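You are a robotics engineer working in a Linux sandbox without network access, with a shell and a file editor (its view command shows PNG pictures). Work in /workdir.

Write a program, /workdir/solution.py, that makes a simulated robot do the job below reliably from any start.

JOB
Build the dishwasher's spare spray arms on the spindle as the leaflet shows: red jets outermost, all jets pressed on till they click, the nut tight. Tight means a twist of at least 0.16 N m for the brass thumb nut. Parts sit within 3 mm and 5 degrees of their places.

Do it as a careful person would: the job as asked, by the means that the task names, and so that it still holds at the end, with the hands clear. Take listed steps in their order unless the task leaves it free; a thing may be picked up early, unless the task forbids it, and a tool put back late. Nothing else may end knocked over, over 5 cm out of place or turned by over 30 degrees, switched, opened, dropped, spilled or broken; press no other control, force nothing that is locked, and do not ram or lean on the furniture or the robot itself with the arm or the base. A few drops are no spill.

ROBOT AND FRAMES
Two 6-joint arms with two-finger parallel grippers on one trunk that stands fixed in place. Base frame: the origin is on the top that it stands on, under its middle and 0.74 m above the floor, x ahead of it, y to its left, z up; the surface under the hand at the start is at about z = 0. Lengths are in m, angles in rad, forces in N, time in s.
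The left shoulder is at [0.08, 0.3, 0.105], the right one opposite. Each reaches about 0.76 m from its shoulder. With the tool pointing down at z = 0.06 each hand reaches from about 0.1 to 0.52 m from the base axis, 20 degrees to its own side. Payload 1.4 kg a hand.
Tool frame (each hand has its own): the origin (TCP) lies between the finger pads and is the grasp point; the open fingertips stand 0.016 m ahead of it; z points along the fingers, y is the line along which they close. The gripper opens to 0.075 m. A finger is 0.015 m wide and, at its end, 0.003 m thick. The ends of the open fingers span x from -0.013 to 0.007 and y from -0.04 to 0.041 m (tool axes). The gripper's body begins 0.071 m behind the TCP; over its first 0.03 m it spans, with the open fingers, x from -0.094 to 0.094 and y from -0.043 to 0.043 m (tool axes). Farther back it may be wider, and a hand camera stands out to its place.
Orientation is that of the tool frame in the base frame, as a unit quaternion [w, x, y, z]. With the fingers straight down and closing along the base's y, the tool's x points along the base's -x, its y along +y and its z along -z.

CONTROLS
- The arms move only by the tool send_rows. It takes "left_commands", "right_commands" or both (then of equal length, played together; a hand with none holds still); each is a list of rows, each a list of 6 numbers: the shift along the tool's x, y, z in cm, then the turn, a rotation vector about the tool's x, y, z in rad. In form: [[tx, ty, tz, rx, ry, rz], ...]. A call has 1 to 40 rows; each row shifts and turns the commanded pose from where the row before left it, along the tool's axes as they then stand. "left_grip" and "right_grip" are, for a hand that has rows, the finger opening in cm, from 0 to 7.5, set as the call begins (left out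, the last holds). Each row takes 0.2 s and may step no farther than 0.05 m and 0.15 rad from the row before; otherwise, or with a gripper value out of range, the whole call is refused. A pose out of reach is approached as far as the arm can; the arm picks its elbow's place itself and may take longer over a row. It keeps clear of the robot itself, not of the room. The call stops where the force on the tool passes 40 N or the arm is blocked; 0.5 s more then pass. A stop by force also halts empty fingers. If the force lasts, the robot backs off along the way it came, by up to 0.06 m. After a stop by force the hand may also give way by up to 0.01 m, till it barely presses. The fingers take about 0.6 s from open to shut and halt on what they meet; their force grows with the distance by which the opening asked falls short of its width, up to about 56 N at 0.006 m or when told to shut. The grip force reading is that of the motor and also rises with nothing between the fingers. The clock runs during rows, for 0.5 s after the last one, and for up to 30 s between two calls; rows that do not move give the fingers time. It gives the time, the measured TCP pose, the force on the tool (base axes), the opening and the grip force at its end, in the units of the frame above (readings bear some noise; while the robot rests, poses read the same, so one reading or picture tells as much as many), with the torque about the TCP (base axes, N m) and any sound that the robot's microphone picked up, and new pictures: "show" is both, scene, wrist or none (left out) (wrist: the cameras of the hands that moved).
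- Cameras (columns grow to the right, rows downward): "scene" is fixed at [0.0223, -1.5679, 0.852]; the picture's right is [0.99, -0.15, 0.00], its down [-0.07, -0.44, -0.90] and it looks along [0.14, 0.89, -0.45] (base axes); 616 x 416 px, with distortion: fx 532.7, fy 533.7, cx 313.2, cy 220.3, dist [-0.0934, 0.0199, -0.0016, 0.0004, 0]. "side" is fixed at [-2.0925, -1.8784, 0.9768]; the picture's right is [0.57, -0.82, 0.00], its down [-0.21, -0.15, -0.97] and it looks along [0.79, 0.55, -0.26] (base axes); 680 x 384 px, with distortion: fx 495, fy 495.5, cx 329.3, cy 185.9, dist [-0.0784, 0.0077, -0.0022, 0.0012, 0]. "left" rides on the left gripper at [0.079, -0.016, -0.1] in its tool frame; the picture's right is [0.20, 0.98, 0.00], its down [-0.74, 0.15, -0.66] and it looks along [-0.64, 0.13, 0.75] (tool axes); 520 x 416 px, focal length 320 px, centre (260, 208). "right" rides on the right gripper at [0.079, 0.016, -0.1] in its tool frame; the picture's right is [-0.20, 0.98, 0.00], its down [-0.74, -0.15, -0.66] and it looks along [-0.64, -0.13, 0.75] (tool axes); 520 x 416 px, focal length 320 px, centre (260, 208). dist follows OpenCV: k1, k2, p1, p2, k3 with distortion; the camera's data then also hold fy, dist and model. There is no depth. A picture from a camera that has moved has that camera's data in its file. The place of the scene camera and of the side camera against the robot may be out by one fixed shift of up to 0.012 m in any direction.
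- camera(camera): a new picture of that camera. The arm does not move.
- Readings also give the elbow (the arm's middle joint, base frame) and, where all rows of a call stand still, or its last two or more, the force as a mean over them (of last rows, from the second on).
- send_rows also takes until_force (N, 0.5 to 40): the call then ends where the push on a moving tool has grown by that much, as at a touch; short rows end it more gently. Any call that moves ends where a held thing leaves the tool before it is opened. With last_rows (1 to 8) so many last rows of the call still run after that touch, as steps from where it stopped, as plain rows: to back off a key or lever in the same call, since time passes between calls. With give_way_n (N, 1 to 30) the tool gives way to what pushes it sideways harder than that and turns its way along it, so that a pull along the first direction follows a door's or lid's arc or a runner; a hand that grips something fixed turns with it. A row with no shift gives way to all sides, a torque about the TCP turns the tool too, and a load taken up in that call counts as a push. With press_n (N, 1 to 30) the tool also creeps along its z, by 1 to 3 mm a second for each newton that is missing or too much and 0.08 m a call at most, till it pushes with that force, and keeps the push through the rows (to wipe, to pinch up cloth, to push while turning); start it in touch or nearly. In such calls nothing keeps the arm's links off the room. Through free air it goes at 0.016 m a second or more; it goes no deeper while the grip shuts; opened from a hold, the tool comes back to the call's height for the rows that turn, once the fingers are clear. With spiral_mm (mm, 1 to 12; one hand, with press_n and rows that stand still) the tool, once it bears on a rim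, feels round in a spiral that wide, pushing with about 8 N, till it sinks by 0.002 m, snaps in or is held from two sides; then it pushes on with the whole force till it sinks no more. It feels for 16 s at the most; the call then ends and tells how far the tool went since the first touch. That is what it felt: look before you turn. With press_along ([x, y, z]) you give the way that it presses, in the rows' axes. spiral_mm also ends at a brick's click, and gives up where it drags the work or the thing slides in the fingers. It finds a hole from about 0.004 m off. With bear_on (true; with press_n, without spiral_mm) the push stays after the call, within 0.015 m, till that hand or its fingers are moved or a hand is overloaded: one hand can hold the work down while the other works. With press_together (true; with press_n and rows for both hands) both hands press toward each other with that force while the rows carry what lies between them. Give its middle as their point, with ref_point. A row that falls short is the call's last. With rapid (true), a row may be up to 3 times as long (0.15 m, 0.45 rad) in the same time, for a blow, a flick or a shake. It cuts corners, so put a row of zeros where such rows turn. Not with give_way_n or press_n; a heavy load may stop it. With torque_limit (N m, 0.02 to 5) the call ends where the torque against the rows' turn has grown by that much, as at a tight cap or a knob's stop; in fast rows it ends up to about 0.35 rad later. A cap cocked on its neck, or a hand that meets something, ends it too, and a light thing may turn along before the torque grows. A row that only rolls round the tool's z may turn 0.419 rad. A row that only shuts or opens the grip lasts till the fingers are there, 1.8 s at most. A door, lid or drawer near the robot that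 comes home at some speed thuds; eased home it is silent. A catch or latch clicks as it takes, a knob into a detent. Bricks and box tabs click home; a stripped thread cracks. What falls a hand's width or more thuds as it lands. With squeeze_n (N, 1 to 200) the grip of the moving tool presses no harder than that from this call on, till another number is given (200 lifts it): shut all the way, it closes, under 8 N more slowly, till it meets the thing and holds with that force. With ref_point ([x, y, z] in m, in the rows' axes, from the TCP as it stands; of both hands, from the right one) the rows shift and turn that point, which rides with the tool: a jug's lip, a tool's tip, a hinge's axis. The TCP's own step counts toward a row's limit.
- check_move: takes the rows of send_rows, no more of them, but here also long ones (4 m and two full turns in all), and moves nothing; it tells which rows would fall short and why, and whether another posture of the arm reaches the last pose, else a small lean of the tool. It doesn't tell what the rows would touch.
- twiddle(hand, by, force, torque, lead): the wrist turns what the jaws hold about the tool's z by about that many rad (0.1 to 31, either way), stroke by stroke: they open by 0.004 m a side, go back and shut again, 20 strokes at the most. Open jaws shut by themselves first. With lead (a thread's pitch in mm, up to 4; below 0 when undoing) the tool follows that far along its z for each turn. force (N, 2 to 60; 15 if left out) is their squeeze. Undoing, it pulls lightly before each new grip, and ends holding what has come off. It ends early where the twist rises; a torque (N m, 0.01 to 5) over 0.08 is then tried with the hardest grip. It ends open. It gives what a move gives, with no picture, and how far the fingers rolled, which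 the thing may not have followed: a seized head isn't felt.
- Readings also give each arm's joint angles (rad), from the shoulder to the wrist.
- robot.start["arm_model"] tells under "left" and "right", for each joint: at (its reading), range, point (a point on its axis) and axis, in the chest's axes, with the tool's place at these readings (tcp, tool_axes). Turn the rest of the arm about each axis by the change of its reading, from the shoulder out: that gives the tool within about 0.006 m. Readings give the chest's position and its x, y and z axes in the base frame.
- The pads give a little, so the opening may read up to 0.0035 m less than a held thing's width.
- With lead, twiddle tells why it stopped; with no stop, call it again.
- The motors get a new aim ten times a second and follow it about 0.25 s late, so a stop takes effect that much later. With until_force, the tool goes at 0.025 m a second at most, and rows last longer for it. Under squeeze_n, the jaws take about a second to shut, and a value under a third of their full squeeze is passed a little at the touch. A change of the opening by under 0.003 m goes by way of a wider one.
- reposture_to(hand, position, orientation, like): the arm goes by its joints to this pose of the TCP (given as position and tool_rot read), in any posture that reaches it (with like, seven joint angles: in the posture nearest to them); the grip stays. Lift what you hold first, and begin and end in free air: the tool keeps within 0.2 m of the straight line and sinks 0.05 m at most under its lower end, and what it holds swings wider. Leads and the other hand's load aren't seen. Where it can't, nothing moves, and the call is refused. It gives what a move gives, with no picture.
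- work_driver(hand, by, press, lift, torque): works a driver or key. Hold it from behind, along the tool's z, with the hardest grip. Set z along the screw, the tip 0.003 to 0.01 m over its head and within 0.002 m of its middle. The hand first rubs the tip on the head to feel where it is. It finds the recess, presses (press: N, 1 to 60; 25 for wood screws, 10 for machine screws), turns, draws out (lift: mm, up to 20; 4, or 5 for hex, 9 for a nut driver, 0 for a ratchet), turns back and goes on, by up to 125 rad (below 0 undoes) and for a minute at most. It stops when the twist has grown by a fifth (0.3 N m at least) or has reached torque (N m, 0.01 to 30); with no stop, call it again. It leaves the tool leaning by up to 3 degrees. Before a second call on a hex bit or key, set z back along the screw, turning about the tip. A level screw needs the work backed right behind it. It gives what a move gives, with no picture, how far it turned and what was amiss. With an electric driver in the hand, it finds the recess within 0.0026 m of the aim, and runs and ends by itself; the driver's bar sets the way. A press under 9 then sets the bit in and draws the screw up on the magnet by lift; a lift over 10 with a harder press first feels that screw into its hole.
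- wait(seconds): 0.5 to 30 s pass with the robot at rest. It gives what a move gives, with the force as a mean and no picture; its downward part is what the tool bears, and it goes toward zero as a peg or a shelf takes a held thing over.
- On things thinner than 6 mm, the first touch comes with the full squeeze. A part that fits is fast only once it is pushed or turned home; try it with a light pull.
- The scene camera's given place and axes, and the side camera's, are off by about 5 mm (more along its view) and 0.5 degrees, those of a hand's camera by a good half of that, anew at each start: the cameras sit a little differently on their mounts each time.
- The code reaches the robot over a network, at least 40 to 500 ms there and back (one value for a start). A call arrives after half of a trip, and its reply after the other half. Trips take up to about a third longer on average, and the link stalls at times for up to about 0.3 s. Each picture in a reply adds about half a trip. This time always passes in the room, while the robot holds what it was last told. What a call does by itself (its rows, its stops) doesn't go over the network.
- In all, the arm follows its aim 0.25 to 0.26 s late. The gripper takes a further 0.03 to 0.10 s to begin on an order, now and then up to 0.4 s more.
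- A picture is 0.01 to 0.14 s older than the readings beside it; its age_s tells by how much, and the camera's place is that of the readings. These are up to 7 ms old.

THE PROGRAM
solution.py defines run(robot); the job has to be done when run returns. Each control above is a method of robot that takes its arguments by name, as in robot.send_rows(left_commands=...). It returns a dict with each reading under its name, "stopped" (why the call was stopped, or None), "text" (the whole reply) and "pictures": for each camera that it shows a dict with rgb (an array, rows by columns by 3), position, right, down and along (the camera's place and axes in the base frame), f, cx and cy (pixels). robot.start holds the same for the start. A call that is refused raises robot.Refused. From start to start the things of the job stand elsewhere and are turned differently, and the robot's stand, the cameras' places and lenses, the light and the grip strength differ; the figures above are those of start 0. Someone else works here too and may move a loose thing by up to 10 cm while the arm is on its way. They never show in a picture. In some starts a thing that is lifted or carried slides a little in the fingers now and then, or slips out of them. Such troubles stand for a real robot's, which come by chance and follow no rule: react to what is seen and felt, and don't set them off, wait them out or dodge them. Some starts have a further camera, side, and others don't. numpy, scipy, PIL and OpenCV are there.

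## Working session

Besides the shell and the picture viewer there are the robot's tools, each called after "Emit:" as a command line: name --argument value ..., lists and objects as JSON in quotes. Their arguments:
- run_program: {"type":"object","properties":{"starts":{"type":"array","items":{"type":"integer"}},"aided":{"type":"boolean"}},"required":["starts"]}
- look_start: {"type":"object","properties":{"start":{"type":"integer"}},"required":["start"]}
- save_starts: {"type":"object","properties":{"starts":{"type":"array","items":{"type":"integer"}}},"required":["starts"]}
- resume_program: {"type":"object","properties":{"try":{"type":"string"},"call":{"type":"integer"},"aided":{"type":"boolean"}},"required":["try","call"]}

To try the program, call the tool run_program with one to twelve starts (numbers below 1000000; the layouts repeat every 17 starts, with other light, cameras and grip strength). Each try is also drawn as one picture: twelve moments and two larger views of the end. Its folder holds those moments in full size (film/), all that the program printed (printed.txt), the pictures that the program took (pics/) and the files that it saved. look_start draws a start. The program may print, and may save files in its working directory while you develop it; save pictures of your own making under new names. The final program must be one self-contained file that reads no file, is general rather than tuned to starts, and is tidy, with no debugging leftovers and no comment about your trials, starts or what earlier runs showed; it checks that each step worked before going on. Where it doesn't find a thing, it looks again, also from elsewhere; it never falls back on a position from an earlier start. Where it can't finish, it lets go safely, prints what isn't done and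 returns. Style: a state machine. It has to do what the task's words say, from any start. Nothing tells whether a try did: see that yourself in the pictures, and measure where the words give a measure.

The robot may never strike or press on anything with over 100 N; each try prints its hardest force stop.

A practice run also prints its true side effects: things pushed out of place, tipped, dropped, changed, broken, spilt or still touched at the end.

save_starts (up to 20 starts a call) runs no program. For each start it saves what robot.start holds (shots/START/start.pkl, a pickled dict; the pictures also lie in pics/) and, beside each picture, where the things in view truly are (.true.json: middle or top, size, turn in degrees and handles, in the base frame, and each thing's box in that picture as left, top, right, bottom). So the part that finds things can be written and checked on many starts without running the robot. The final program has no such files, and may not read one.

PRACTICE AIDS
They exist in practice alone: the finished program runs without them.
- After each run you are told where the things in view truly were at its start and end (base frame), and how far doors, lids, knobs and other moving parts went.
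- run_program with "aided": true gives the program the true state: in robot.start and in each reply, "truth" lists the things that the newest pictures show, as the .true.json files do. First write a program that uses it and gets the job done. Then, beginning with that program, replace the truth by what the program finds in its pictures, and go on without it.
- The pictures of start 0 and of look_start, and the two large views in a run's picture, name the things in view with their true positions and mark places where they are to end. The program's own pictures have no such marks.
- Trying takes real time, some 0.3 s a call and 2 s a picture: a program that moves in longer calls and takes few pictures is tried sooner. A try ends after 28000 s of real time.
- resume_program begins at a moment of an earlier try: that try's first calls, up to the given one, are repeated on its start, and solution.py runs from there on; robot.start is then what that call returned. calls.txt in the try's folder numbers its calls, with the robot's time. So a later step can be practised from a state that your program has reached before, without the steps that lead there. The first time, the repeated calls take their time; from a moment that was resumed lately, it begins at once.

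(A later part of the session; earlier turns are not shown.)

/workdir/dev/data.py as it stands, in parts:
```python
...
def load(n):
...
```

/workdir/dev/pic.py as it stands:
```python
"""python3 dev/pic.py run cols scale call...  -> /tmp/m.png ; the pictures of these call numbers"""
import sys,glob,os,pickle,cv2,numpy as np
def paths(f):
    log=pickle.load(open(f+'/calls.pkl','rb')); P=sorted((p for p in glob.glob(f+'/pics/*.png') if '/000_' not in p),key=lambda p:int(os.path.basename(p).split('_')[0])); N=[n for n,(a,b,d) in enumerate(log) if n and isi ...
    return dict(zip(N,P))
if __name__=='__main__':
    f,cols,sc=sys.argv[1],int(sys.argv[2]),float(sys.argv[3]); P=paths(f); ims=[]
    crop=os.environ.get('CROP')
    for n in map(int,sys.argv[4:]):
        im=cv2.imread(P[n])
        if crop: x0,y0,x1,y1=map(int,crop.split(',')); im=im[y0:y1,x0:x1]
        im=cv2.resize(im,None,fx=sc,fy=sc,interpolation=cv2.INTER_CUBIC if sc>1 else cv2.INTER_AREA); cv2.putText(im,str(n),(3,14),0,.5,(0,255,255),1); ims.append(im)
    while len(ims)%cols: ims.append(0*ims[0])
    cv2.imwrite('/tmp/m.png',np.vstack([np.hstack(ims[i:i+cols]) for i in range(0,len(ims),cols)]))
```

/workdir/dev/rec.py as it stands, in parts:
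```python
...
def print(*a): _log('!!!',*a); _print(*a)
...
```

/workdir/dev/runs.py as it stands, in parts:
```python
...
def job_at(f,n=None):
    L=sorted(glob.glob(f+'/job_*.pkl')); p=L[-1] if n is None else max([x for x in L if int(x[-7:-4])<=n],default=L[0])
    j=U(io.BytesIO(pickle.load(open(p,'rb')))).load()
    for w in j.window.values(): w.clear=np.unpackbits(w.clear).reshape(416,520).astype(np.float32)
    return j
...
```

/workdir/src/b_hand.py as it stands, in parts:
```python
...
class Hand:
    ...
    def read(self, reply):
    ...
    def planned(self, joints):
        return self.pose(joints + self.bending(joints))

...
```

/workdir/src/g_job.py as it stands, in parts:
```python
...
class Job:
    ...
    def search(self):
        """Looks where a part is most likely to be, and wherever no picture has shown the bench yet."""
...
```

```bash
cd /workdir; cat > dev/presses.py <<'E'
import sys,re,glob
# one line for every press: held true-believed, true-goal, outcome
for f in sys.argv[1:]:
    L=open(f+'/log.txt').read().split('\n'); out=[]
    for i,l in enumerate(L):
        if l.endswith(' PRESS'):
            g=L[i-1]; h=L[i-2]; j=i+1
            while j<len(L) and not L[j].startswith('#'): j+=1
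            blk=' '.join(L[i:j]); ok='snap' in blk
            kind=[x for x in L[:i] if x.startswith('   plan')][-1].split()
            n=lambda s:[float(x) for x in re.findall(r'-?\d+\.\d*',s)]
            try:
                hb=n(h.split('true-believed')[1])[:3] if 'true-believed' in h else None
                tg=n(g.split('true-goal')[1]) if 'true-goal' in g else None
                gs=n(g.split('true-goal')[0])
                foot=n(h.split('foot')[1])[:3]; w=n(h.split(' w ')[1])[0]
            except Exception as e: print(e,h,g); continue
            ms=re.search(r'miss (\[.*?\])',blk)
            rel=[round(a-b,1) for a,b in zip(hb,tg)] if hb and tg else None
            print(f[-7:],l.split()[0],kind[1],kind[4],'t',kind[8],'OK ' if ok else 'NO ','rel',rel,'gs',gs,'foot',foot,'w',w,h.split('tilt')[-1][:3] if hb else '')
E
python3 dev/presses.py runs/027_start18 runs/027_start25 runs/027_start28
```

```text
start18 #197 blue right t 0.15 NO  rel [1.0, 0.9, -1.0] gs [-1.0, 2.0, -1.5] foot [0.1, 0.1, 19.1] w 16.5  1 
start18 #209 blue right t 0.15 NO  rel [1.3, 2.0, -0.8] gs [-0.1, 1.4, -1.1] foot [0.1, 0.1, 19.1] w 16.4  0 
start18 #222 blue right t 0.15 NO  rel [0.5, 1.1, -0.5] gs [-0.2, 1.9, -1.4] foot [0.1, 0.1, 19.1] w 16.4  1 
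start18 #254 blue right t 0.15 OK  rel [-0.7, -0.2, -0.3] gs [-0.1, -0.6, -0.5] foot [1.3, 0.2, 21.2] w 16.4  0 
start18 #274 blue right t 0.15 NO  rel [-0.4, 0.3, -0.4] gs [-0.9, 0.8, -0.5] foot [0.7, 0.2, 22.4] w 16.7  1 
start18 #287 blue right t 0.15 NO  rel [0.4, 1.1, -1.1] gs [-0.8, 1.1, -0.8] foot [0.6, 0.1, 22.4] w 16.7  1 
start18 #300 blue right t 0.15 NO  rel [0.8, 0.2, -0.7] gs [-1.4, 0.8, -0.8] foot [0.7, 0.1, 22.6] w 16.7  1 
start18 #340 blue right t 0.15 NO  rel [1.0, 0.8, -0.8] gs [-1.1, 0.8, -0.6] foot [0.2, 0.1, 20.8] w 16.6  1 
start18 #352 blue right t 0.15 NO  rel [-0.2, 0.9, -0.8] gs [-0.8, 0.9, -0.7] foot [0.2, 0.0, 20.8] w 16.6  0 
start18 #364 blue right t 0.15 NO  rel [-0.2, 0.8, -0.5] gs [-0.4, 1.2, -0.9] foot [0.2, 0.1, 20.8] w 16.6  0 
start18 #395 blue right t 0.15 NO  rel [-0.6, 1.1, -1.4] gs [-1.6, 0.6, -0.7] foot [0.5, 0.2, 19.9] w 16.7  0 
start18 #409 blue right t 0.15 OK  rel [-0.6, 0.6, -1.3] gs [-1.0, 1.0, -0.9] foot [0.5, 0.2, 19.9] w 16.7  0 
start18 #442 blue right t 0.60 OK  rel [0.6, 2.0, -1.3] gs [0.2, -0.5, -0.9] foot [4.7, 0.4, 21.2] w 16.6  1 
start18 #463 blue right t 0.45 NO  rel [8.3, 2.8, 13.7] gs [-0.6, -0.2, 0.1] foot [15.5, -6.6, 33.3] w 16.4  10
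start18 #475 blue right t 0.45 NO  rel [8.5, 3.2, 14.2] gs [-0.3, -0.3, 0.2] foot [15.4, -6.6, 33.1] w 16.3  10
start18 #489 blue right t 0.45 NO  rel [5.3, 2.0, 9.5] gs [-0.6, -0.2, 0.1] foot [12.5, -4.6, 29.3] w 16.4  10
start18 #520 blue right t 0.15 NO  rel [1.4, 1.5, -1.3] gs [-0.8, 1.1, -0.8] foot [-0.1, 0.1, 21.4] w 16.3  1 
start18 #534 blue right t 0.15 NO  rel [0.7, 1.2, 0.1] gs [-0.9, 0.5, -0.3] foot [-0.1, 0.0, 21.4] w 16.3  0 
start18 #547 blue right t 0.15 NO  rel [1.1, 1.3, -0.6] gs [-0.7, 0.7, -0.5] foot [-0.1, 0.0, 21.4] w 16.3  0 
start18 #578 blue right t 0.15 NO  rel [0.8, 1.3, -1.0] gs [-0.4, 1.2, -0.9] foot [0.3, 0.1, 20.7] w 16.7  1 
start18 #592 blue right t 0.15 OK  rel [0.1, 0.5, -0.8] gs [-0.7, 0.7, -0.6] foot [0.4, -0.0, 20.8] w 16.7  0 
start18 #617 red right t 0.15 NO  rel [-1.2, 1.8, -0.1] gs [-1.4, 0.5, -0.5] foot [0.1, 0.1, 19.4] w 16.8  1 
start18 #631 red right t 0.15 NO  rel [-0.4, 1.8, 0.2] gs [-1.4, 0.4, -0.4] foot [0.2, 0.1, 19.4] w 16.8  0 
start18 #643 red right t 0.15 NO  rel [-1.0, 1.3, -0.1] gs [-1.6, 0.6, -0.7] foot [0.1, 0.1, 19.4] w 16.8  1 
start18 #687 red right t 0.15 NO  rel [0.4, 1.0, -0.3] gs [-0.8, 0.3, -0.2] foot [-1.0, 0.1, 19.8] w 16.6  1 
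start18 #701 red right t 0.15 OK  rel [-0.1, 0.8, -0.2] gs [-0.9, 0.7, -0.6] foot [-1.0, 0.1, 19.8] w 16.6  1 
start18 #725 red right t 0.45 OK  rel [-0.1, 1.1, -0.8] gs [-0.4, -0.6, -0.7] foot [3.2, 0.2, 20.6] w 16.6  0 
start18 #792 yellow right t 0.15 OK  rel [1.0, 1.2, 0.2] gs [0.0, 0.2, 0.0] foot [-2.1, 0.2, 19.7] w 12.4  0 
start18 #818 yellow right t 0.15 NO  rel [0.6, -0.3, -1.4] gs [-0.5, -0.1, -0.3] foot [1.3, 0.4, 20.1] w 12.2  0 
start18 #832 yellow right t 0.15 NO  rel [-0.2, 0.1, -0.9] gs [-0.4, -0.3, -0.2] foot [1.3, 0.4, 20.1] w 12.2  1 
start18 #847 yellow right t 0.15 OK  rel [0.1, 0.2, -1.2] gs [-1.2, -0.1, -0.8] foot [1.3, 0.4, 20.1] w 12.2  1 
start18 #867 yellow right t 0.30 OK  rel [-0.1, 0.7, 1.3] gs [0.9, -0.0, 0.8] foot [1.9, 0.3, 21.9] w 12.3  0 
start18 #889 yellow right t 0.30 OK  rel [1.2, -0.1, -1.3] gs [0.4, -0.3, 0.4] foot [-0.3, 0.5, 20.4] w 12.0  0 
start25 #173 blue right t 0.15 OK  rel [0.2, -0.6, -1.1] gs [-0.7, -0.3, -0.3] foot [0.4, -0.5, 21.1] w 16.7  1 
start25 #193 blue right t 0.30 OK  rel [-0.1, 0.7, -1.5] gs [0.3, -0.3, -0.3] foot [0.7, -0.5, 21.3] w 16.6  0 
start25 #215 blue right t 0.15 OK  rel [-0.2, -0.1, -0.8] gs [-0.9, -0.3, -0.3] foot [1.7, -0.5, 21.1] w 16.7  1 
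start25 #235 blue right t 0.00 NO  rel [-0.2, -1.2, 0.7] gs [-0.7, -0.2, -0.2] foot [0.5, -0.6, 20.7] w 16.5  1 
start25 #247 blue right t 0.00 OK  rel [-0.7, -0.7, 0.1] gs [-0.8, -0.9, -0.5] foot [0.5, -0.6, 20.7] w 16.5  1 
start25 #266 red right t 0.15 OK  rel [0.3, -0.1, -0.7] gs [-1.6, 0.1, -0.1] foot [0.1, -0.4, 21.5] w 16.5  0 
start25 #293 red left t 0.45 OK  rel [-1.5, 0.8, -0.7] gs [-0.7, -0.1, -0.0] foot [4.0, -0.1, 19.7] w 16.8  1 
start25 #359 yellow right t 0.30 OK  rel [-1.1, 0.0, 0.2] gs [0.6, 0.4, 0.6] foot [2.6, -0.5, 21.7] w 12.4  1 
start25 #379 yellow right t 0.15 OK  rel [-0.7, 1.0, 0.2] gs [0.2, 0.0, 0.1] foot [0.7, -1.4, 23.3] w 12.3  7 
start25 #394 yellow right t 0.15 NO  rel [0.3, 1.5, -0.5] gs [0.0, 0.0, 0.0] foot [0.6, -1.1, 23.3] w 12.3  5 
start25 #409 yellow right t 0.15 NO  rel [-3.6, -1.9, 0.2] gs [0.0, 0.0, 0.0] foot [0.5, -0.7, 23.1] w 12.1  4 
start25 #444 yellow right t 0.30 NO  rel [8.7, -5.0, 10.1] gs [0.0, 0.0, 0.0] foot [2.4, -2.5, 20.3] w 15.2  1 
start25 #459 yellow right t 0.30 NO  rel [1.6, 5.5, 10.7] gs [0.0, 0.0, 0.0] foot [2.9, -2.7, 21.2] w 15.2  4 
start25 #474 yellow right t 0.30 NO  rel [3.6, -5.3, 10.2] gs [0.0, 0.0, 0.0] foot [2.8, -2.5, 21.1] w 15.2  3 
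start25 #509 yellow right t 0.30 NO  rel [216.6, -152.8, 0.6] gs [0.0, 0.0, 0.0] foot [2.6, -0.5, 21.9] w 12.4  1 
start25 #521 yellow right t 0.30 NO  rel [216.5, -154.1, 0.4] gs [0.0, 0.0, 0.0] foot [2.6, -0.5, 21.9] w 12.4  0 
start25 #533 yellow right t 0.30 NO  rel [216.4, -154.1, 0.3] gs [0.0, 0.0, 0.0] foot [2.6, -0.6, 21.9] w 12.4  0 
start25 #564 yellow right t 0.45 NO  rel [51.0, 10.7, 10.1] gs [0.0, 0.0, 0.0] foot [6.1, -2.8, 22.8] w 15.3  17
start25 #579 yellow right t 0.45 NO  rel [54.3, 21.1, 6.2] gs [0.0, 0.0, 0.0] foot [8.0, -6.7, 24.6] w 15.3  31
start25 #640 yellow right t 0.15 NO  rel [99.2, -169.9, -0.8] gs [0.0, 0.0, 0.0] foot [0.9, -0.3, 19.6] w 12.4  0 
start28 #170 blue right t 0.15 OK  rel [-0.1, 1.7, 0.3] gs [-0.5, 0.4, -0.3] foot [0.9, 0.2, 20.8] w 16.9  1 
start28 #192 blue right t 0.15 OK  rel [-0.2, 0.1, 0.0] gs [-1.2, 0.0, 0.1] foot [0.4, 0.3, 21.5] w 16.8  0 
start28 #212 blue right t 0.45 OK  rel [-1.1, -0.7, -0.1] gs [-0.9, -0.7, -0.9] foot [5.4, 0.4, 23.2] w 16.0  0 
start28 #234 blue right t 0.45 NO  rel [6.3, -0.6, -0.0] gs [0.0, 0.0, 0.0] foot [4.8, -0.5, 22.9] w 16.7  11
start28 #251 blue right t 0.45 NO  rel [-2.5, -1.2, -0.5] gs [-0.8, -0.5, -0.7] foot [4.8, -0.4, 22.9] w 16.6  10
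start28 #264 blue right t 0.45 NO  rel [-1.1, -0.8, -0.2] gs [-0.5, -0.3, -0.4] foot [4.7, -0.3, 22.9] w 16.6  9 
start28 #297 blue right t 0.15 NO  rel [-0.8, 0.0, -1.0] gs [-1.1, -0.3, -0.3] foot [1.2, 0.6, 18.9] w 16.6  0 
start28 #310 blue right t 0.15 NO  rel [-0.6, 0.1, -1.1] gs [-0.4, -0.7, -0.6] foot [1.1, 0.6, 18.8] w 16.6  0 
start28 #324 blue right t 0.15 OK  rel [0.6, -0.6, -1.7] gs [-0.3, -0.4, -0.4] foot [1.1, 0.7, 18.8] w 16.6  0 
start28 #346 red right t 0.30 OK  rel [-0.7, -1.1, -0.4] gs [-2.2, -0.7, -0.8] foot [3.0, 0.7, 22.6] w 16.5  2 
start28 #366 red right t 0.30 OK  rel [-1.2, 0.3, -0.5] gs [-0.7, -0.3, 0.4] foot [1.1, 0.4, 21.0] w 16.4  1 
start28 #434 yellow right t 0.30 OK  rel [-1.5, 0.0, -0.6] gs [-0.3, -0.1, -0.3] foot [3.8, 0.4, 23.3] w 11.9  0 
start28 #455 yellow right t 0.30 OK  rel [0.2, 0.6, 0.7] gs [1.0, -0.0, 1.0] foot [1.7, 0.4, 22.2] w 12.0  2 
start28 #475 yellow right t 0.45 OK  rel [-1.0, 0.5, 0.5] gs [0.3, -0.1, 0.5] foot [2.8, 0.5, 21.6] w 12.4  0 
start28 #499 yellow right t 0.00 OK  rel [-0.2, 0.0, -0.4] gs [0.0, -0.4, 0.0] foot [-0.1, 0.6, 18.3] w 12.2  0 
```

```bash
cd /workdir; cat > dev/tr.py <<'E'
"""python3 dev/tr.py run a b : believed tool pose, force, ... for each call"""
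import sys; sys.path.insert(0,'dev')
from runs import *
np.set_printoptions(precision=1,suppress=True,linewidth=200)
f=sys.argv[1]; log=pickle.load(open(f+'/calls.pkl','rb')); GL={g[0]:g for g in pickle.load(open(f+'/glides.pkl','rb'))}
for a,b in zip(map(int,sys.argv[2::2]),map(int,sys.argv[3::2])):
  j=job_at(f,a); H={h.side:h for h in j.hands}; print('--')
  for n in range(a,b+1):
    name,kw,d=log[n]
    if not isinstance(d,dict): print(n,name,d); continue
    if name=='camera':
        print(n,'camera'); continue
    side=[k.split('_')[0] for k in kw if k.endswith('commands')]; side=side[0] if side else kw.get('hand'); h=H[side]; h.read(d)
    p,R=h.planned(h.joints); aim=''
    if n in GL: aim=h.planned(GL[n][5])[0]*1e3
    print(n,kw.get(side+'_commands'),'p',p*1e3,'aim',aim,'F',np.array(d[side+'_contact_force']),'T',np.array(d[side+'_wrist_torque'])*100,'w %.1f'%(d[side+'_width']*1e3),'g',d[side+'_gripper_force'],d.get('heard') or '',(d.get('stopped') or '')[:60])
E
python3 dev/tr.py runs/027_start18 197 207 254 262 274 285 409 418
```

```text
--
197 camera
198 17 p [ 391.5 -310.4   84.8] aim [ 390.7 -310.5   84.2] F [ 0.2  0.3 -0.6] T [ 5. -1.  1.] w 16.4 g 49.7  
199 12 p [ 391.3 -310.6   79. ] aim [ 390.7 -310.5   71.2] F [-1.7  0.3  2.8] T [-4.  6.  1.] w 16.4 g 50.3  
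200 7 p [ 391.6 -310.2   78.7] aim [ 390.7 -310.5   67.2] F [-0.5 -0.2  6.1] T [-4. 14. -1.] w 16.4 g 49.8  
201 8 p [ 391.8 -310.5   78.4] aim [ 390.7 -310.5   63.2] F [ 0.  -0.4  7.2] T [-8. 14. -2.] w 16.4 g 50.8  
202 7 p [ 392.4 -310.5   77.9] aim [ 390.7 -310.5   59.2] F [-0.3  0.4  9.8] T [-12.  19.  -2.] w 16.4 g 50.2  
203 7 p [ 393.2 -309.6   77.5] aim [ 390.7 -310.5   55.2] F [-0.3  0.1 12.1] T [-6. 21. -1.] w 16.4 g 49.8  
204 7 p [ 393.7 -309.4   77. ] aim [ 390.7 -310.5   51.2] F [-3.3 -0.7 12.7] T [-12.  25.  -1.] w 16.4 g 50.2  
205 12 p [ 389.7 -309.5   95.5] aim [ 390.6 -310.5   97.2] F [-3.7  0.3 -2.9] T [ 2. -5.  4.] w 16.4 g 49.6  
206 4 p [ 389.8 -309.3  113.4] aim [ 390.6 -310.5  117.2] F [-2.1 -0.3 -3.5] T [ 5. -8.  1.] w 16.4 g 50.1  
207 3 p [ 394.1 -310.8  120.4] aim  F [-2.9  0.9 -1.5] T [ 3. -4. -3.] w 16.4 g 50.0  
--
254 camera
255 17 p [ 384.9 -207.5   87.4] aim [ 384.9 -208.    87.7] F [-3.  -1.4 -2. ] T [ 2. -5.  2.] w 16.4 g 49.5  
256 12 p [ 385.2 -206.5   81.9] aim [ 384.9 -208.    74.7] F [0.6 0.1 3.7] T [-5.  5.  4.] w 16.4 g 49.8  
257 8 p [ 385.2 -206.6   80.8] aim [ 384.9 -208.    70.7] F [-1.5 -0.2  3.8] T [-10.   7.  -1.] w 16.4 g 50.2  
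258 8 p [ 385.3 -205.5   75.3] aim [ 384.9 -208.    66.7] F [2.  0.4 5.5] T [-9. 12.  0.] w 16.4 g 50.2 snap 
259 4 p [ 385.2 -205.9   76.6] aim [ 385.4 -206.1   75.5] F [1.2 0.5 1.9] T [-4.  6.  1.] w 16.4 g 49.5  
260 4 p [ 385.1 -205.6   76.4] aim  F [-1.1 -1.2 -0.8] T [-6. -3. -3.] w 32.6 g 0.1  
261 14 p [ 386.7 -204.8  124.4] aim [ 385.4 -206.1  125.5] F [-1.8 -0.1 -1.4] T [-1. -8. -2.] w 32.6 g 0.0  
262 camera
--
274 camera
275 17 p [ 395.9 -310.7   89.1] aim [ 394.5 -311.3   88.7] F [1.  0.3 0. ] T [ 6. -4.  5.] w 16.7 g 50.0  
276 15 p [ 394.5 -311.5   87.5] aim [ 394.5 -311.3   88.7] F [-2.3  0.6 -1.8] T [ 4. -1.  0.] w 16.7 g 50.0  
277 12 p [ 395.3 -311.7   83.6] aim [ 394.5 -311.3   75.7] F [-2.5  0.6  2.9] T [-4.  5. -2.] w 16.7 g 49.7  
278 8 p [ 395.5 -311.3   83.2] aim [ 394.5 -311.3   71.7] F [-0.8  0.3  5.3] T [1. 7. 3.] w 16.7 g 49.9  
279 8 p [ 395.8 -311.4   83. ] aim [ 394.5 -311.3   67.7] F [-0.6  0.7  7.4] T [-11.  16.   2.] w 16.7 g 49.7  
280 8 p [ 396.3 -311.3   82.8] aim [ 394.5 -311.3   63.7] F [-1.9  0.7  7.7] T [-7. 16. -5.] w 16.7 g 49.9  
281 7 p [ 396.9 -310.9   82.5] aim [ 394.5 -311.3   59.7] F [-1.  -0.3 11. ] T [-7. 24.  1.] w 16.7 g 50.2  
282 7 p [ 397.7 -310.6   82.1] aim [ 394.5 -311.3   55.7] F [-1.5 -0.4 12.8] T [-10.  23.   0.] w 16.7 g 50.1  
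283 12 p [ 394.1 -311.3  101.5] aim [ 394.5 -311.3  101.7] F [-3.2  0.2 -2.4] T [ 3. -6.  0.] w 16.7 g 50.1  
284 4 p [ 394.  -311.   120.3] aim [ 394.5 -311.3  121.7] F [-3.3 -0.2 -2.4] T [ 3. -5.  1.] w 16.7 g 49.8  
285 3 p [ 395.9 -311.7  124.5] aim  F [-3.1  0.2 -1.1] T [ 1. -6. -2.] w 16.7 g 50.1  
--
409 camera
410 17 p [ 401.7 -311.5   88.5] aim [ 401.4 -311.6   85.9] F [-1.8  0.7 -0.2] T [ 2. -1. -1.] w 16.7 g 49.7  
411 15 p [ 402.1 -311.2   86.4] aim [ 401.4 -311.6   85.9] F [-1.1 -0.5  0.2] T [-6.  0.  5.] w 16.7 g 49.7  
412 12 p [ 401.5 -311.5   81.4] aim [ 401.4 -311.6   72.9] F [-0.7  0.6  4.8] T [-2. 10. -2.] w 16.7 g 49.4  
413 7 p [ 402.  -310.8   80.8] aim [ 401.4 -311.6   68.9] F [-0.4 -0.9  6.3] T [-4. 12. -2.] w 16.7 g 50.1  
414 8 p [ 402.4 -311.7   80.4] aim [ 401.4 -311.6   64.9] F [-1.9 -0.1  8.1] T [-7. 15.  0.] w 16.7 g 49.8  
415 7 p [ 402.5 -313.3   74.3] aim [ 401.4 -311.6   60.9] F [ 1.8 -0.4  6.7] T [ 7. 17.  3.] w 16.7 g 49.8 snap 
416 5 p [ 402.  -313.7   75.3] aim [ 402.4 -314.2   74.5] F [-1.5  0.4  0.5] T [2. 2. 0.] w 16.7 g 50.0  
417 4 p [ 401.9 -313.8   75.4] aim  F [-1.   0.7 -0.1] T [ 2. -2.  4.] w 31.5 g 0.1  
418 14 p [ 403.3 -313.9  120.8] aim [ 402.4 -314.2  124.5] F [ 1.2  0.7 -0.6] T [ 1.  0. -2.] w 31.5 g 0.0  
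```

```bash
cd /workdir; awk '/^#36[0-9] t/{p=1} /^#42[0-9] t/{p=0} p' runs/027_start25/log.txt | cut -c1-200; python3 dev/tr.py runs/027_start25 379 394
```

```text
#368 t=1030 cpu=98 CHOOSE
   plan yellow rinse jet right cost 0.7 tilt 0.15 open 28 at [ 206.4 -413.9   17.4] yaw 285 -> [ 328.2 -160.7   92. ] 
#368 t=1030 cpu=99 FETCH
      settle #370 z 64 miss [-0.7  2.  -0.8] sag [-9. -4.  1. -1. -1. -7.]
      look #371 spindle [] arms [] new []
    true-believed [ 0.4 -0.4 -0.8] tilt 15 yaw 126.0
#371 t=1039 cpu=99 GRASP
      settle #372 z 37 miss [0.4 1.2 0.2] sag [-14.  -5.   2.  -4.  -3. -13.]
      settle #373 z 24 miss [-0.6  0.9  0.3] sag [-15.  -3.   2.  -8.  -4. -17.]
      held #375 shift [ 0.4 -1.6  0.1] foot [ 0.6 -1.6 23.2] w 13.0 true-believed [ 0.3  0.  -0.6] tilt 9 yaw 124.0
#375 t=1051 cpu=99 CARRY
      settle #378 z 139 miss [ 1.9 -0.3 -1.4] sag [ -5.  -6.   2.  -2.  -2. -11.]
      look #379 spindle [] arms [('wide', 89.5, [(-91.0, 0)]), ('thin', 0.4, [(-179.0, 0)])] new []
      held #379 shift [0.  0.2 0.2] foot [ 0.7 -1.4 23.3] w 12.3 true-believed [-1.1  0.3  0.1] tilt 7 yaw -147.0
      goal shift [0.2 0.  0.1] true-goal [-0.4 -0.7 -0.1]
#379 t=1061 cpu=100 PRESS
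      settle #382 z 126 miss [ 0.3  0.3 -1. ] sag [ -0. -12.   8.   1.   4. -11.]
!!! the yellow rinse jet didn't click
      #389 HEARD snap STOP None
#389 t=1091 cpu=100 CARRY
      settle #393 z 139 miss [-0.9 -0.3 -1. ] sag [ -2. -20.   5.  -8.   2.  -2.]
      look #394 spindle [] arms [('wide', 89.6, [(-91.0, 0)]), ('thin', -1.9, [(179.0, 4)])] new []
      held #394 shift [-0.1  0.3 -0.1] foot [ 0.6 -1.1 23.3] w 12.3 true-believed [-1.  -0.5 -0.5] tilt 5 yaw -148.0
      goal shift [0. 0. 0.] true-goal [-1.3 -2.   0. ]
#394 t=1102 cpu=101 PRESS
      settle #397 z 126 miss [-1.9  1.  -0.7] sag [ -1. -14.   2. -20.   9.   1.]
!!! the yellow rinse jet didn't click
#404 t=1132 cpu=101 CARRY
      settle #408 z 139 miss [1.2 1.8 3.2] sag [ -1.  -8.  20. -18.  14.   4.]
      look #409 spindle [] arms [('wide', 89.5, [(-90.0, 0)])] new [('brass thumb nut', array([ 333.5, -139.6,   18. ]))]
      held #409 shift [-0.1  0.4 -0.2] foot [ 0.5 -0.7 23.1] w 12.1 true-believed [-1.9  0.9  0.2] tilt 4 yaw -164.0
      goal shift [0. 0. 0.] true-goal [1.7 2.8 0. ]
#409 t=1144 cpu=102 PRESS
      settle #412 z 126 miss [0.8 0.7 0.1] sag [-0. -4. 20. -8. 17.  1.]
!!! the yellow rinse jet didn't click
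#419 t=1174 cpu=102 FIND_SPOT
#419 t=1174 cpu=102 CARRY
      settle #422 z 66 miss [ 0.2 -3.6 -1.9] sag [  2.  -6.  11. -14.   6.  -0.]
      look #423 spindle [] arms [] new [('yellow rinse jet', array([202.1,  69.1,  15. ]))]
      held #423 shift [ 1.3 -0.3  3.4] foot [ 1.7 -1.  26.4] w 12.1 true-believed [-1.3  1.   3.9] tilt 28 yaw -104.0
--
379 camera
380 17 p [ 327.2 -159.8  127.1] aim [ 325.3 -159.8  126.3] F [-1.3 -1.9 -0.8] T [ 3. -1. -5.] w 12.3 g 59.0  
381 15 p [ 326.5 -159.7  126.2] aim [ 325.3 -159.8  126.3] F [-1.3 -1.  -0.7] T [ 3.  1. -2.] w 12.3 g 59.2  
382 15 p [ 325.6 -159.8  125.4] aim [ 325.3 -159.8  126.3] F [ 0.  -0.3 -1. ] T [ 1. -2. -3.] w 12.3 g 59.2  
383 12 p [ 324.1 -160.7  114.3] aim [ 325.3 -159.8  113.3] F [-0.7 -1.5 -0.1] T [ 5.  2. -2.] w 12.3 g 59.3  
384 8 p [ 324.3 -160.5  112.9] aim [ 325.3 -159.8  109.3] F [3.6 2.5 3.1] T [-3.  5.  2.] w 12.3 g 59.6  
385 8 p [ 324.5 -160.6  112.1] aim [ 325.3 -159.8  105.3] F [2.  0.5 5. ] T [-4.  5.  2.] w 12.3 g 58.9  
386 8 p [ 324.3 -160.2  111.8] aim [ 325.3 -159.8  101.3] F [-1.6 -1.1  4.5] T [ 0. -3.  0.] w 12.3 g 59.2  
387 8 p [ 324.1 -160.3  111.8] aim [ 325.3 -159.8   97.3] F [-3.2 -1.9  5.8] T [-2. -9. -2.] w 12.3 g 59.0  
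388 8 p [ 324.3 -160.5  111.4] aim [ 325.3 -159.8   93.3] F [-1.6 -1.1  9.6] T [-6. -4.  0.] w 12.3 g 58.7  
389 12 p [ 322.4 -161.6  134.2] aim [ 325.3 -159.8  139.3] F [-3.4 -1.4 -4. ] T [3. 4. 3.] w 12.3 g 59.1 snap 
390 4 p [ 323.4 -161.1  153.4] aim [ 325.3 -159.8  159.3] F [-3.7 -2.2 -4.6] T [3. 1. 3.] w 12.3 g 59.4  
391 3 p [ 323.7 -160.7  154.4] aim  F [-3.6 -2.7 -5.1] T [-1.  1.  1.] w 12.3 g 59.1  
392 17 p [ 324.  -160.1  135.3] aim [ 325.2 -159.8  139.2] F [-0.5 -0.7 -1.9] T [-2.  3. -1.] w 12.3 g 58.9  
393 15 p [ 324.5 -160.4  138.2] aim [ 325.2 -159.8  139.2] F [ 1.5  0.4 -1. ] T [-5. 10. -2.] w 12.3 g 59.2  
394 camera
```

```bash
cd /workdir; awk '/^#44[0-9] t/{p=1} /^#47[0-9] t/{p=0} p' runs/027_start18/log.txt | cut -c1-200; echo; awk '/^#21[5-9] t/{p=1} /^#24[0-9] t/{p=0} p' runs/027_start28/log.txt | cut -c1-200
```

```text
#442 t=1245 cpu=104 PRESS
      settle #444 z 86 miss [ 0.7 -0.1  0.1] sag [  6.  -9.  19. -18.  -7.  -8.]
      #446 HEARD snap STOP None
      look #450 spindle [] arms [('wide', 88.5, [(88.0, 0)])] new []
#450 t=1266 cpu=105 CHOOSE
   plan blue wash jet right cost 1.4 tilt 0.45 open 32 at [421.3  90.8  17.7] yaw 374 -> [ 388.7 -351.9   56. ] 
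#450 t=1266 cpu=105 FETCH
      settle #453 z 65 miss [ 1.1 -2.2 -3.1] sag [ 13. -20.  20. -20.  12.   0.]
      look #454 spindle [] arms [] new []
    true-believed [-1.3 -2.8 -0.2] tilt 19 yaw -13.0
#454 t=1280 cpu=105 GRASP
      settle #456 z 37 miss [-0.8 -0.8 -3.2] sag [ 13. -20.  20. -20.  11.  -2.]
      settle #457 z 25 miss [ 0.1 -0.4 -0.2] sag [ 13. -20.  20. -20.  10.  -2.]
      held #459 shift [ 0.4 -4.9 -0.7] foot [12.5 -4.9 29.4] w 16.4 true-believed [ 0.5  6.7 10.1] tilt 10 yaw -2.0
#459 t=1296 cpu=106 CARRY
      settle #462 z 112 miss [-0.7 -0.2  2.6] sag [  7. -11.  19. -20.   6.   2.]
      look #463 spindle [] arms [('wide', 88.7, [(88.0, 0)])] new []
      held #463 shift [ 3.  -1.8  3.9] foot [15.5 -6.6 33.3] w 16.4 true-believed [ 5.7  2.  13.6] tilt 10 yaw -62.0
      goal shift [-0.6 -0.2  0.1] true-goal [-2.6 -0.8 -0.1]
#463 t=1307 cpu=106 PRESS
      settle #464 z 104 miss [-0.2  0.3  1.2] sag [  6. -11.  20. -20.   4.  -1.]
!!! the blue wash jet didn't click
```

```bash
cd /workdir; python3 dev/tr.py runs/027_start18 453 463;  python3 dev/pic.py runs/027_start18 3 1 454 459 463; grep -n -B12 -A3 "^#234 t" runs/027_start28/log.txt | cut -c1-200
```

```text
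--
453 15 p [415.5  88.1  62.1] aim [415.4  89.2  65. ] F [ 0.4 -1.4 -1.7] T [2. 3. 4.] w 31.4 g 0.0  
454 camera
455 20 p [414.1  89.6  34.2] aim [415.4  89.2  37.5] F [6.5 8.7 1.1] T [-3.  5.  0.] w 31.4 g 0.0  
456 15 p [413.6  89.4  34.6] aim [415.4  89.2  37.5] F [-2.1 -2.6 -3.3] T [5. 0. 3.] w 31.4 g 0.2  
457 17 p [414.5  89.8  25.1] aim [415.4  89.2  25. ] F [ 2.1  2.  -0.4] T [ 6.  2. -1.] w 31.4 g 0.0  
458 6 p [417.1  92.5  35.3] aim  F [-1.  -1.8  0. ] T [ 1. -2. -3.] w 16.4 g 50.4  
459 camera
460 7 p [418.2  95.3  90.2] aim [415.4  89.2  75. ] F [-0.4  0.6  0.9] T [ 5. -2. -1.] w 16.4 g 50.4  
461 19 p [ 389.6 -346.4  134.7] aim  F [2.4 0.1 2. ] T [-1.  5.  4.] w 16.4 g 49.9  
462 16 p [ 389.8 -346.7  114.6] aim [ 390.3 -347.2  111.9] F [ 3.4 -0.1  1. ] T [1. 7. 7.] w 16.4 g 49.7  
463 camera
140-      settle #223 z 65 miss [ 0.9 -0.8 -5.9] sag [  3. -20.  -9.   9.   4.   7.]
141-      look #224 spindle [] arms [] new []
142-    true-believed [ 0.3 -2.   0.1] tilt 18 yaw 71.0
143-#224 t=579 cpu=75 GRASP
144-      settle #225 z 37 miss [ 1.1 -0.3  1.5] sag [  5. -20.  -3.   4.   6.   8.]
145-      settle #228 z 25 miss [0.6 1.  2.3] sag [  7. -10.  -4.   6.   8.   8.]
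146-      held #230 shift [-1.5 -0.7 -1.8] foot [ 4.7 -0.7 22.8] w 16.7 true-believed [-0.3  1.2  0.8] tilt 11 yaw 67.0
147-#230 t=597 cpu=75 CARRY
148-      settle #233 z 103 miss [ 0.7  0.3 -1. ] sag [ -2. -10.   3.   1.  -6.  -3.]
149-      look #234 spindle [(array([-0. , -0.7]), 0.91)] arms [('wide', 79.9, [(-92.0, 0)])] new []
150-      held #234 shift [0.1 0.2 0.1] foot [ 4.8 -0.5 22.9] w 16.7 true-believed [-3.  0. -0.] tilt 11 yaw 143.0
151-      goal shift [0. 0. 0.] true-goal [-9.3  0.6  0. ]
152:#234 t=609 cpu=76 PRESS
153-      settle #235 z 90 miss [0.7 0.2 0.2] sag [ -2. -10.   4.   3.  -7.  -3.]
154-!!! the blue wash jet didn't click
155-#242 t=630 cpu=76 CARRY
```

View /tmp/m.png

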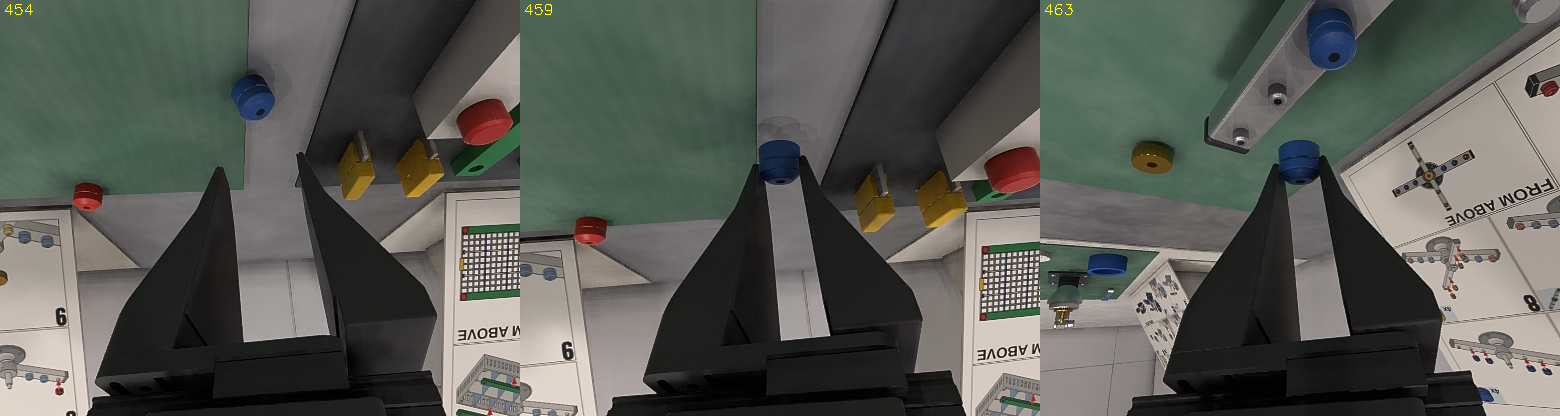

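```bash
cd /workdir; cat > dev/ev_grip2.py <<'E'
import sys; sys.path.insert(0,'dev')
from runs import *
np.set_printoptions(precision=1,suppress=True,linewidth=200)
A=[]
for f in sys.argv[1:]:
    log=pickle.load(open(f+'/calls.pkl','rb')); GL={g[0]:g for g in pickle.load(open(f+'/glides.pkl','rb'))}
    for n,(name,kw,d) in enumerate(log):
        if name!='send_rows' or not isinstance(d,dict): continue
        for s in('left','right'):
            if kw.get(s+'_grip')==0 and kw.get(s+'_commands')==6 and n-1 in GL:
                dp=(np.array(d[s+'_position'])-log[n-1][2][s+'_position'])*1e3; dq=(np.array(d[s+'_joint angles'])-log[n-1][2][s+'_joint angles'])*1e3
                A.append(dp)
                if np.linalg.norm(dp)>2.5: print(f[-7:],n,s,dp,'dq',dq,'sag',GL[n-1][6]*1e3,'w',d[s+'_width'],np.array(d[s+'_position'])*1e3)
A=np.array(A); print(len(A),A.mean(0),A.std(0),np.percentile(np.abs(A),90,axis=0))
E
python3 dev/ev_grip2.py runs/027_*; cat dev/ev_sag.py | head -40
```

```text
start18 458 right [ 2.7  2.5 10.6] dq [  0. -13.   0. -14.   2.   2.   0.] sag [ 12.9 -20.   20.  -20.   10.8  -2. ] w 0.0164 [414.5 103.7  44.6]
204 [0.  0.  0.1] [0.4 0.3 0.7] [0.5 0.4 0.2]
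from runs import *
for f in sys.argv[1:]:
    J=job_at(f); log=pickle.load(open(f+'/calls.pkl','rb')); D={'left':[],'right':[]}; st=states(f); first=None
    for l in open(f+'/log.txt'):
        m=re.match(r'\s+settle #(\d+) z (\d+) miss \[(.*?)\] sag \[(.*?)\]',l)
        if not m: continue
        n=int(m[1]); name,kw,d=log[n]; side='left' if 'left_commands' in kw else 'right'; s=[x for k,x in st if k<n][-1]
        if s=='THREAD' and int(m[2])<132: continue
        if s in('TURN_ARM','PUT_DOWN'): continue
        h=[h for h in J.hands if h.side==side][0]; D[side].append(np.r_[np.array(d[side+'_joint angles'])[h.chain.used],np.array(m[4].split(),float),int(m[2]),s=='GRASP'])
    for side,A in D.items():
        A=np.array(A); print(f,side)
        if f.endswith('4') and side=='left': print(A[np.argsort(A[:,12])].round(1))
        for g in (0,1): print(g,A[A[:,13]==g].mean(0).round(1),A[A[:,13]==g][:,6:12].std(0).round(1))
```

```bash
cd /workdir; n=$(grep -n "plan brass" runs/027_start29/log.txt | head -1 | cut -d: -f1); tail -n +$n runs/027_start29/log.txt | cut -c1-170 | grep -v "^      look.*new \[\]$" | head -120
```

```text
   plan brass thumb nut left cost 0.8 tilt 0.45 open 45 at [338.2 214.1  18.1] yaw 0 -> [389.7 139.3 100. ] 
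#449 t=1232 cpu=115 FETCH
      settle #451 z 66 miss [ 0.4 -1.2 -1.3] sag [ 10. -14.   7.  -3.  10.  12.]
    true-believed [-1.2  0.8  0.3] tilt 0 yaw 66.0
#452 t=1242 cpu=116 GRASP
      settle #453 z 38 miss [0.8 0.2 0.1] sag [ 12. -17.  10.  -4.  11.  11.]
      settle #454 z 26 miss [0.8 0.7 0.6] sag [ 15. -15.   9.  -2.  12.  12.]
      held #456 shift [ 0.1 -0.1  0.2] foot [ 5.6 -0.1 23.3] w 30.5 true-believed [-1.2 -0.   0.2] tilt 0 yaw 67.0
#456 t=1253 cpu=116 CARRY
      #458 HEARD thud STOP stopped in row 9 (left hand): the held thing left the tool; the commanded pose is now the measured one
!!! stopped: stopped in row 9 (left hand): the held thing left the tool; the commanded pose is now the measured one
#458 t=1259 cpu=117 RECOVER
!!! the brass thumb nut has slipped from the fingers
      look #461 spindle [(array([-1.1,  0.3]), 0.76)] arms [('wide', 268.4, [(-91.0, 0)]), ('thin', 1.7, [(-179.0, 0)])] new [('brass thumb nut', array([329.8, 237.8,  18
#461 t=1263 cpu=117 CHOOSE
   plan brass thumb nut left cost 0.7 tilt 0.45 open 45 at [329.8 237.8  18. ] yaw 0 -> [389.7 139.3 100. ] 
#461 t=1263 cpu=118 FETCH
      settle #464 z 65 miss [ 3.3 -0.2  0.8] sag [16.  3.  0. 20. 20. 20.]
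!!! the brass thumb nut isn't where it was
    true-believed [0.2 2.2 0.5] tilt 180 yaw -26.0
#465 t=1274 cpu=119 CHOOSE
#465 t=1274 cpu=119 SEARCH
      look #467 spindle [] arms [('wide', 267.8, [(-91.0, 0)])] new [('brass thumb nut', array([330.8, 238.4,  18. ]))]
#467 t=1279 cpu=120 CHOOSE
   turn wide wash arm 2.2
#467 t=1279 cpu=120 TURN_ARM
      settle #470 z 93 miss [-1.9 -1.   2.2] sag [ 1. 10. -8.  9.  7. 10.]
      settle #473 z 63 miss [-0.1 -0.7  2.9] sag [-6. 20. -8.  7.  5. 20.]
      settle #475 z 63 miss [ 0.3 -0.2  2.9] sag [-6. 20. -9.  7.  5. 20.]
#478 t=1316 cpu=122 CHOOSE
   plan brass thumb nut left cost 0.7 tilt 0.45 open 45 at [330.8 238.4  18. ] yaw 0 -> [389.6 139.3 100. ] 
#478 t=1316 cpu=122 FETCH
      settle #481 z 65 miss [ 3.9 -0.2  1.8] sag [17.  4.  3. 20. 20. 20.]
    true-believed [-0.8  1.6  0.5] tilt 180 yaw -26.0
#482 t=1330 cpu=123 GRASP
      settle #483 z 37 miss [-0.7 -0.1  0.3] sag [18.  5.  4. 17. 20. 20.]
      settle #485 z 25 miss [-0.6 -0.5 -0.3] sag [15.  5. -1. 20. 20. 20.]
      held #487 shift [ 1.1 -0.8  1.2] foot [ 4.8 -0.8 24.2] w 30.2 true-believed [3.9 1.3 1.7] tilt 180 yaw -14.0
#487 t=1344 cpu=123 CARRY
      settle #490 z 148 miss [-2.7  0.9  1.5] sag [ 9. 12. -8. 12. 16. 20.]
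      held #491 shift [-0.1 -0.6 -0. ] foot [ 4.6 -1.4 24.2] w 30.2 true-believed [2.8 4.3 0.4] tilt 180 yaw 15.0
      goal shift [-0.1 -1.1 -0.8] 
#491 t=1355 cpu=124 START_NUT
      settle #493 z 138 miss [ 0.2  0.3 -0. ] sag [  9.  20. -14.  19.  19.  20.]
!!! the thread didn't take the nut
#497 t=1374 cpu=124 CARRY
      settle #500 z 147 miss [-0.2 -0.4 -0.1] sag [  2.  12. -11.  14.   9.  17.]
      held #501 shift [-0.  -0.3  0. ] foot [ 4.6 -1.7 24.2] w 30.2 true-believed [2.4 4.2 1.3] tilt 180 yaw 16.0
      goal shift [-0.3 -0.7 -0.7] 
#501 t=1381 cpu=125 START_NUT
      settle #502 z 138 miss [-0.7 -0.4  0.3] sag [  0.  14. -12.  15.   7.  20.]
!!! the thread didn't take the nut
#506 t=1397 cpu=125 CARRY
      settle #509 z 147 miss [0.3 0.6 0.4] sag [ 2. 10. -9. 12.  6. 15.]
      held #510 shift [-0.2 -0.3 -0.3] foot [ 4.4 -2.  23.9] w 30.2 true-believed [ 1.9  4.3 -0. ] tilt 180 yaw 16.0
      goal shift [-0.3 -0.5 -0.6] 
#510 t=1404 cpu=126 START_NUT
      settle #512 z 138 miss [ 0.  -0.2  0.6] sag [  6.  14. -12.  18.  12.  20.]
!!! the thread didn't take the nut
#516 t=1424 cpu=126 FIND_SPOT
#516 t=1424 cpu=126 CARRY
      settle #520 z 66 miss [-3.4  2.5  0.9] sag [-11.  20. -20.   6. -13.  15.]
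      held #521 shift [-1.4  0.8 -2.5] foot [ 3.  -1.2 21.4] w 30.2 true-believed [ 1.5 -3.1 -2. ] tilt 180 yaw -89.0
#521 t=1439 cpu=127 PUT_DOWN
      settle #523 z 24 miss [-0.1  0.1  2.9] sag [-13.  20. -20.   5. -15.  20.]
      look #526 spindle [] arms [] new [('brass thumb nut', array([ 240.6, -111.3,   18. ]))]
#526 t=1453 cpu=127 CHOOSE
   turn thin rinse arm -2.5
#526 t=1453 cpu=128 TURN_ARM
      settle #529 z 131 miss [ 1.7 -0.4  2.5] sag [  1.  17. -11.  10.   5.  20.]
      settle #532 z 101 miss [1.5 0.2 0.2] sag [ 9. 20. -9. 16.  9. 20.]
      settle #534 z 101 miss [ 0.2 -0.6 -0.8] sag [ 5. 17. -8. 17.  5. 19.]
#537 t=1485 cpu=129 CHOOSE
   plan brass thumb nut left cost 0.5 tilt 0.30 open 45 at [ 240.6 -111.3   18. ] yaw 285 -> [389.7 139.2 100. ] 
#537 t=1485 cpu=130 FETCH
      settle #540 z 65 miss [-2.8  1.2  4.7] sag [-14.  20. -20.  20. -16.  10.]
    true-believed [-0.4  0.7  0.5] tilt 180 yaw -89.0
#541 t=1498 cpu=131 GRASP
      settle #543 z 37 miss [-0.3  1.7  5.4] sag [-13.  20. -20.  18. -16.  16.]
      settle #546 z 25 miss [-0.2  0.1  5.2] sag [-12.  20. -20.  15. -13.  20.]
!!! the fingers didn't get the brass thumb nut
      look #549 spindle [] arms [] new [('brass thumb nut', array([ 240.5, -111.1,   18. ]))]
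#549 t=1522 cpu=131 CHOOSE
   plan brass thumb nut left cost 0.5 tilt 0.30 open 45 at [ 240.5 -111.1   18. ] yaw 285 -> [389.7 139.2 100. ] 
#549 t=1522 cpu=132 FETCH
      settle #552 z 65 miss [-1.5  1.7 -0.7] sag [ -8.  20. -20.  18.  -9.  13.]
    true-believed [-0.5  1.1  0.5] tilt 180 yaw -89.0
#553 t=1530 cpu=133 GRASP
      settle #555 z 37 miss [-0.9  0.9  4.9] sag [-12.  20. -20.  20. -14.  18.]
      settle #558 z 25 miss [-0.3  0.3  5.3] sag [-12.  20. -20.  17. -16.  20.]
!!! the fingers didn't get the brass thumb nut
#561 t=1554 cpu=133 CHOOSE
#561 t=1554 cpu=133 SEARCH
      look #563 spindle [] arms [('wide', 269.6, [(-90.0, 0)])] new [('brass thumb nut', array([ 240.5, -110.4,   18. ]))]
#563 t=1559 cpu=134 CHOOSE
   plan brass thumb nut left cost 0.5 tilt 0.30 open 45 at [ 240.5 -110.4   18. ] yaw 285 -> [389.7 139.2 100. ] 
#563 t=1559 cpu=135 FETCH
      settle #566 z 65 miss [-1.4 -0.1  5. ] sag [-12.  20. -20.  20. -13.  14.]
    true-believed [-0.5  0.4  0.5] tilt 180 yaw -89.0
#567 t=1572 cpu=135 GRASP
      settle #569 z 37 miss [-0.2  0.5  3.9] sag [-13.  20. -20.  15. -15.  20.]
      settle #572 z 25 miss [-0.1  0.4  4.3] sag [-11.  20. -20.  19. -12.  20.]
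!!! the fingers didn't get the brass thumb nut
      look #575 spindle [] arms [] new [('brass thumb nut', array([ 240.3, -111.7,   18. ]))]
#575 t=1596 cpu=136 CHOOSE
   plan brass thumb nut left cost 0.5 tilt 0.30 open 45 at [ 240.3 -111.7   18. ] yaw 285 -> [389.7 139.2 100. ] 
#575 t=1596 cpu=137 FETCH
      settle #578 z 65 miss [-1.9  1.8 -1.4] sag [ -8.  16. -20.  15.  -8.  12.]
    true-believed [0.3 1.6 0.5] tilt 180 yaw -89.0
#579 t=1604 cpu=137 GRASP
      settle #581 z 37 miss [ 0.  -0.1  5.9] sag [ -9.  20. -20.  15. -11.  19.]
      settle #584 z 25 miss [-0.2  0.9  3.9] sag [-11.  20. -20.  18. -14.  20.]
      held #586 shift [ 0.6 -0.2  0.7] foot [ 3.4 -0.2 27.2] w 29.9 true-believed [0.5 1.3 0.8] tilt 180 yaw -89.0
#586 t=1625 cpu=137 CARRY
      settle #589 z 151 miss [ 0.1 -0.7 -1.4] sag [ -0.  10. -14.  15.   9.  20.]
      held #590 shift [0. 0. 0.] foot [ 3.5 -0.2 27.3] w 29.9 true-believed [-0.5  1.6 -0.5] tilt 179 yaw 1.0
      goal shift [-0.5 -0.8 -0.7] 
#590 t=1637 cpu=138 START_NUT
      settle #592 z 141 miss [0.4 0.2 0.4] sag [  4.  11. -15.  20.  14.  20.]
      regrip #596 z 105.5 [1.9 0.2 3. ] twist before [-0.01, -0.08, -0.05] w 0.0299
```

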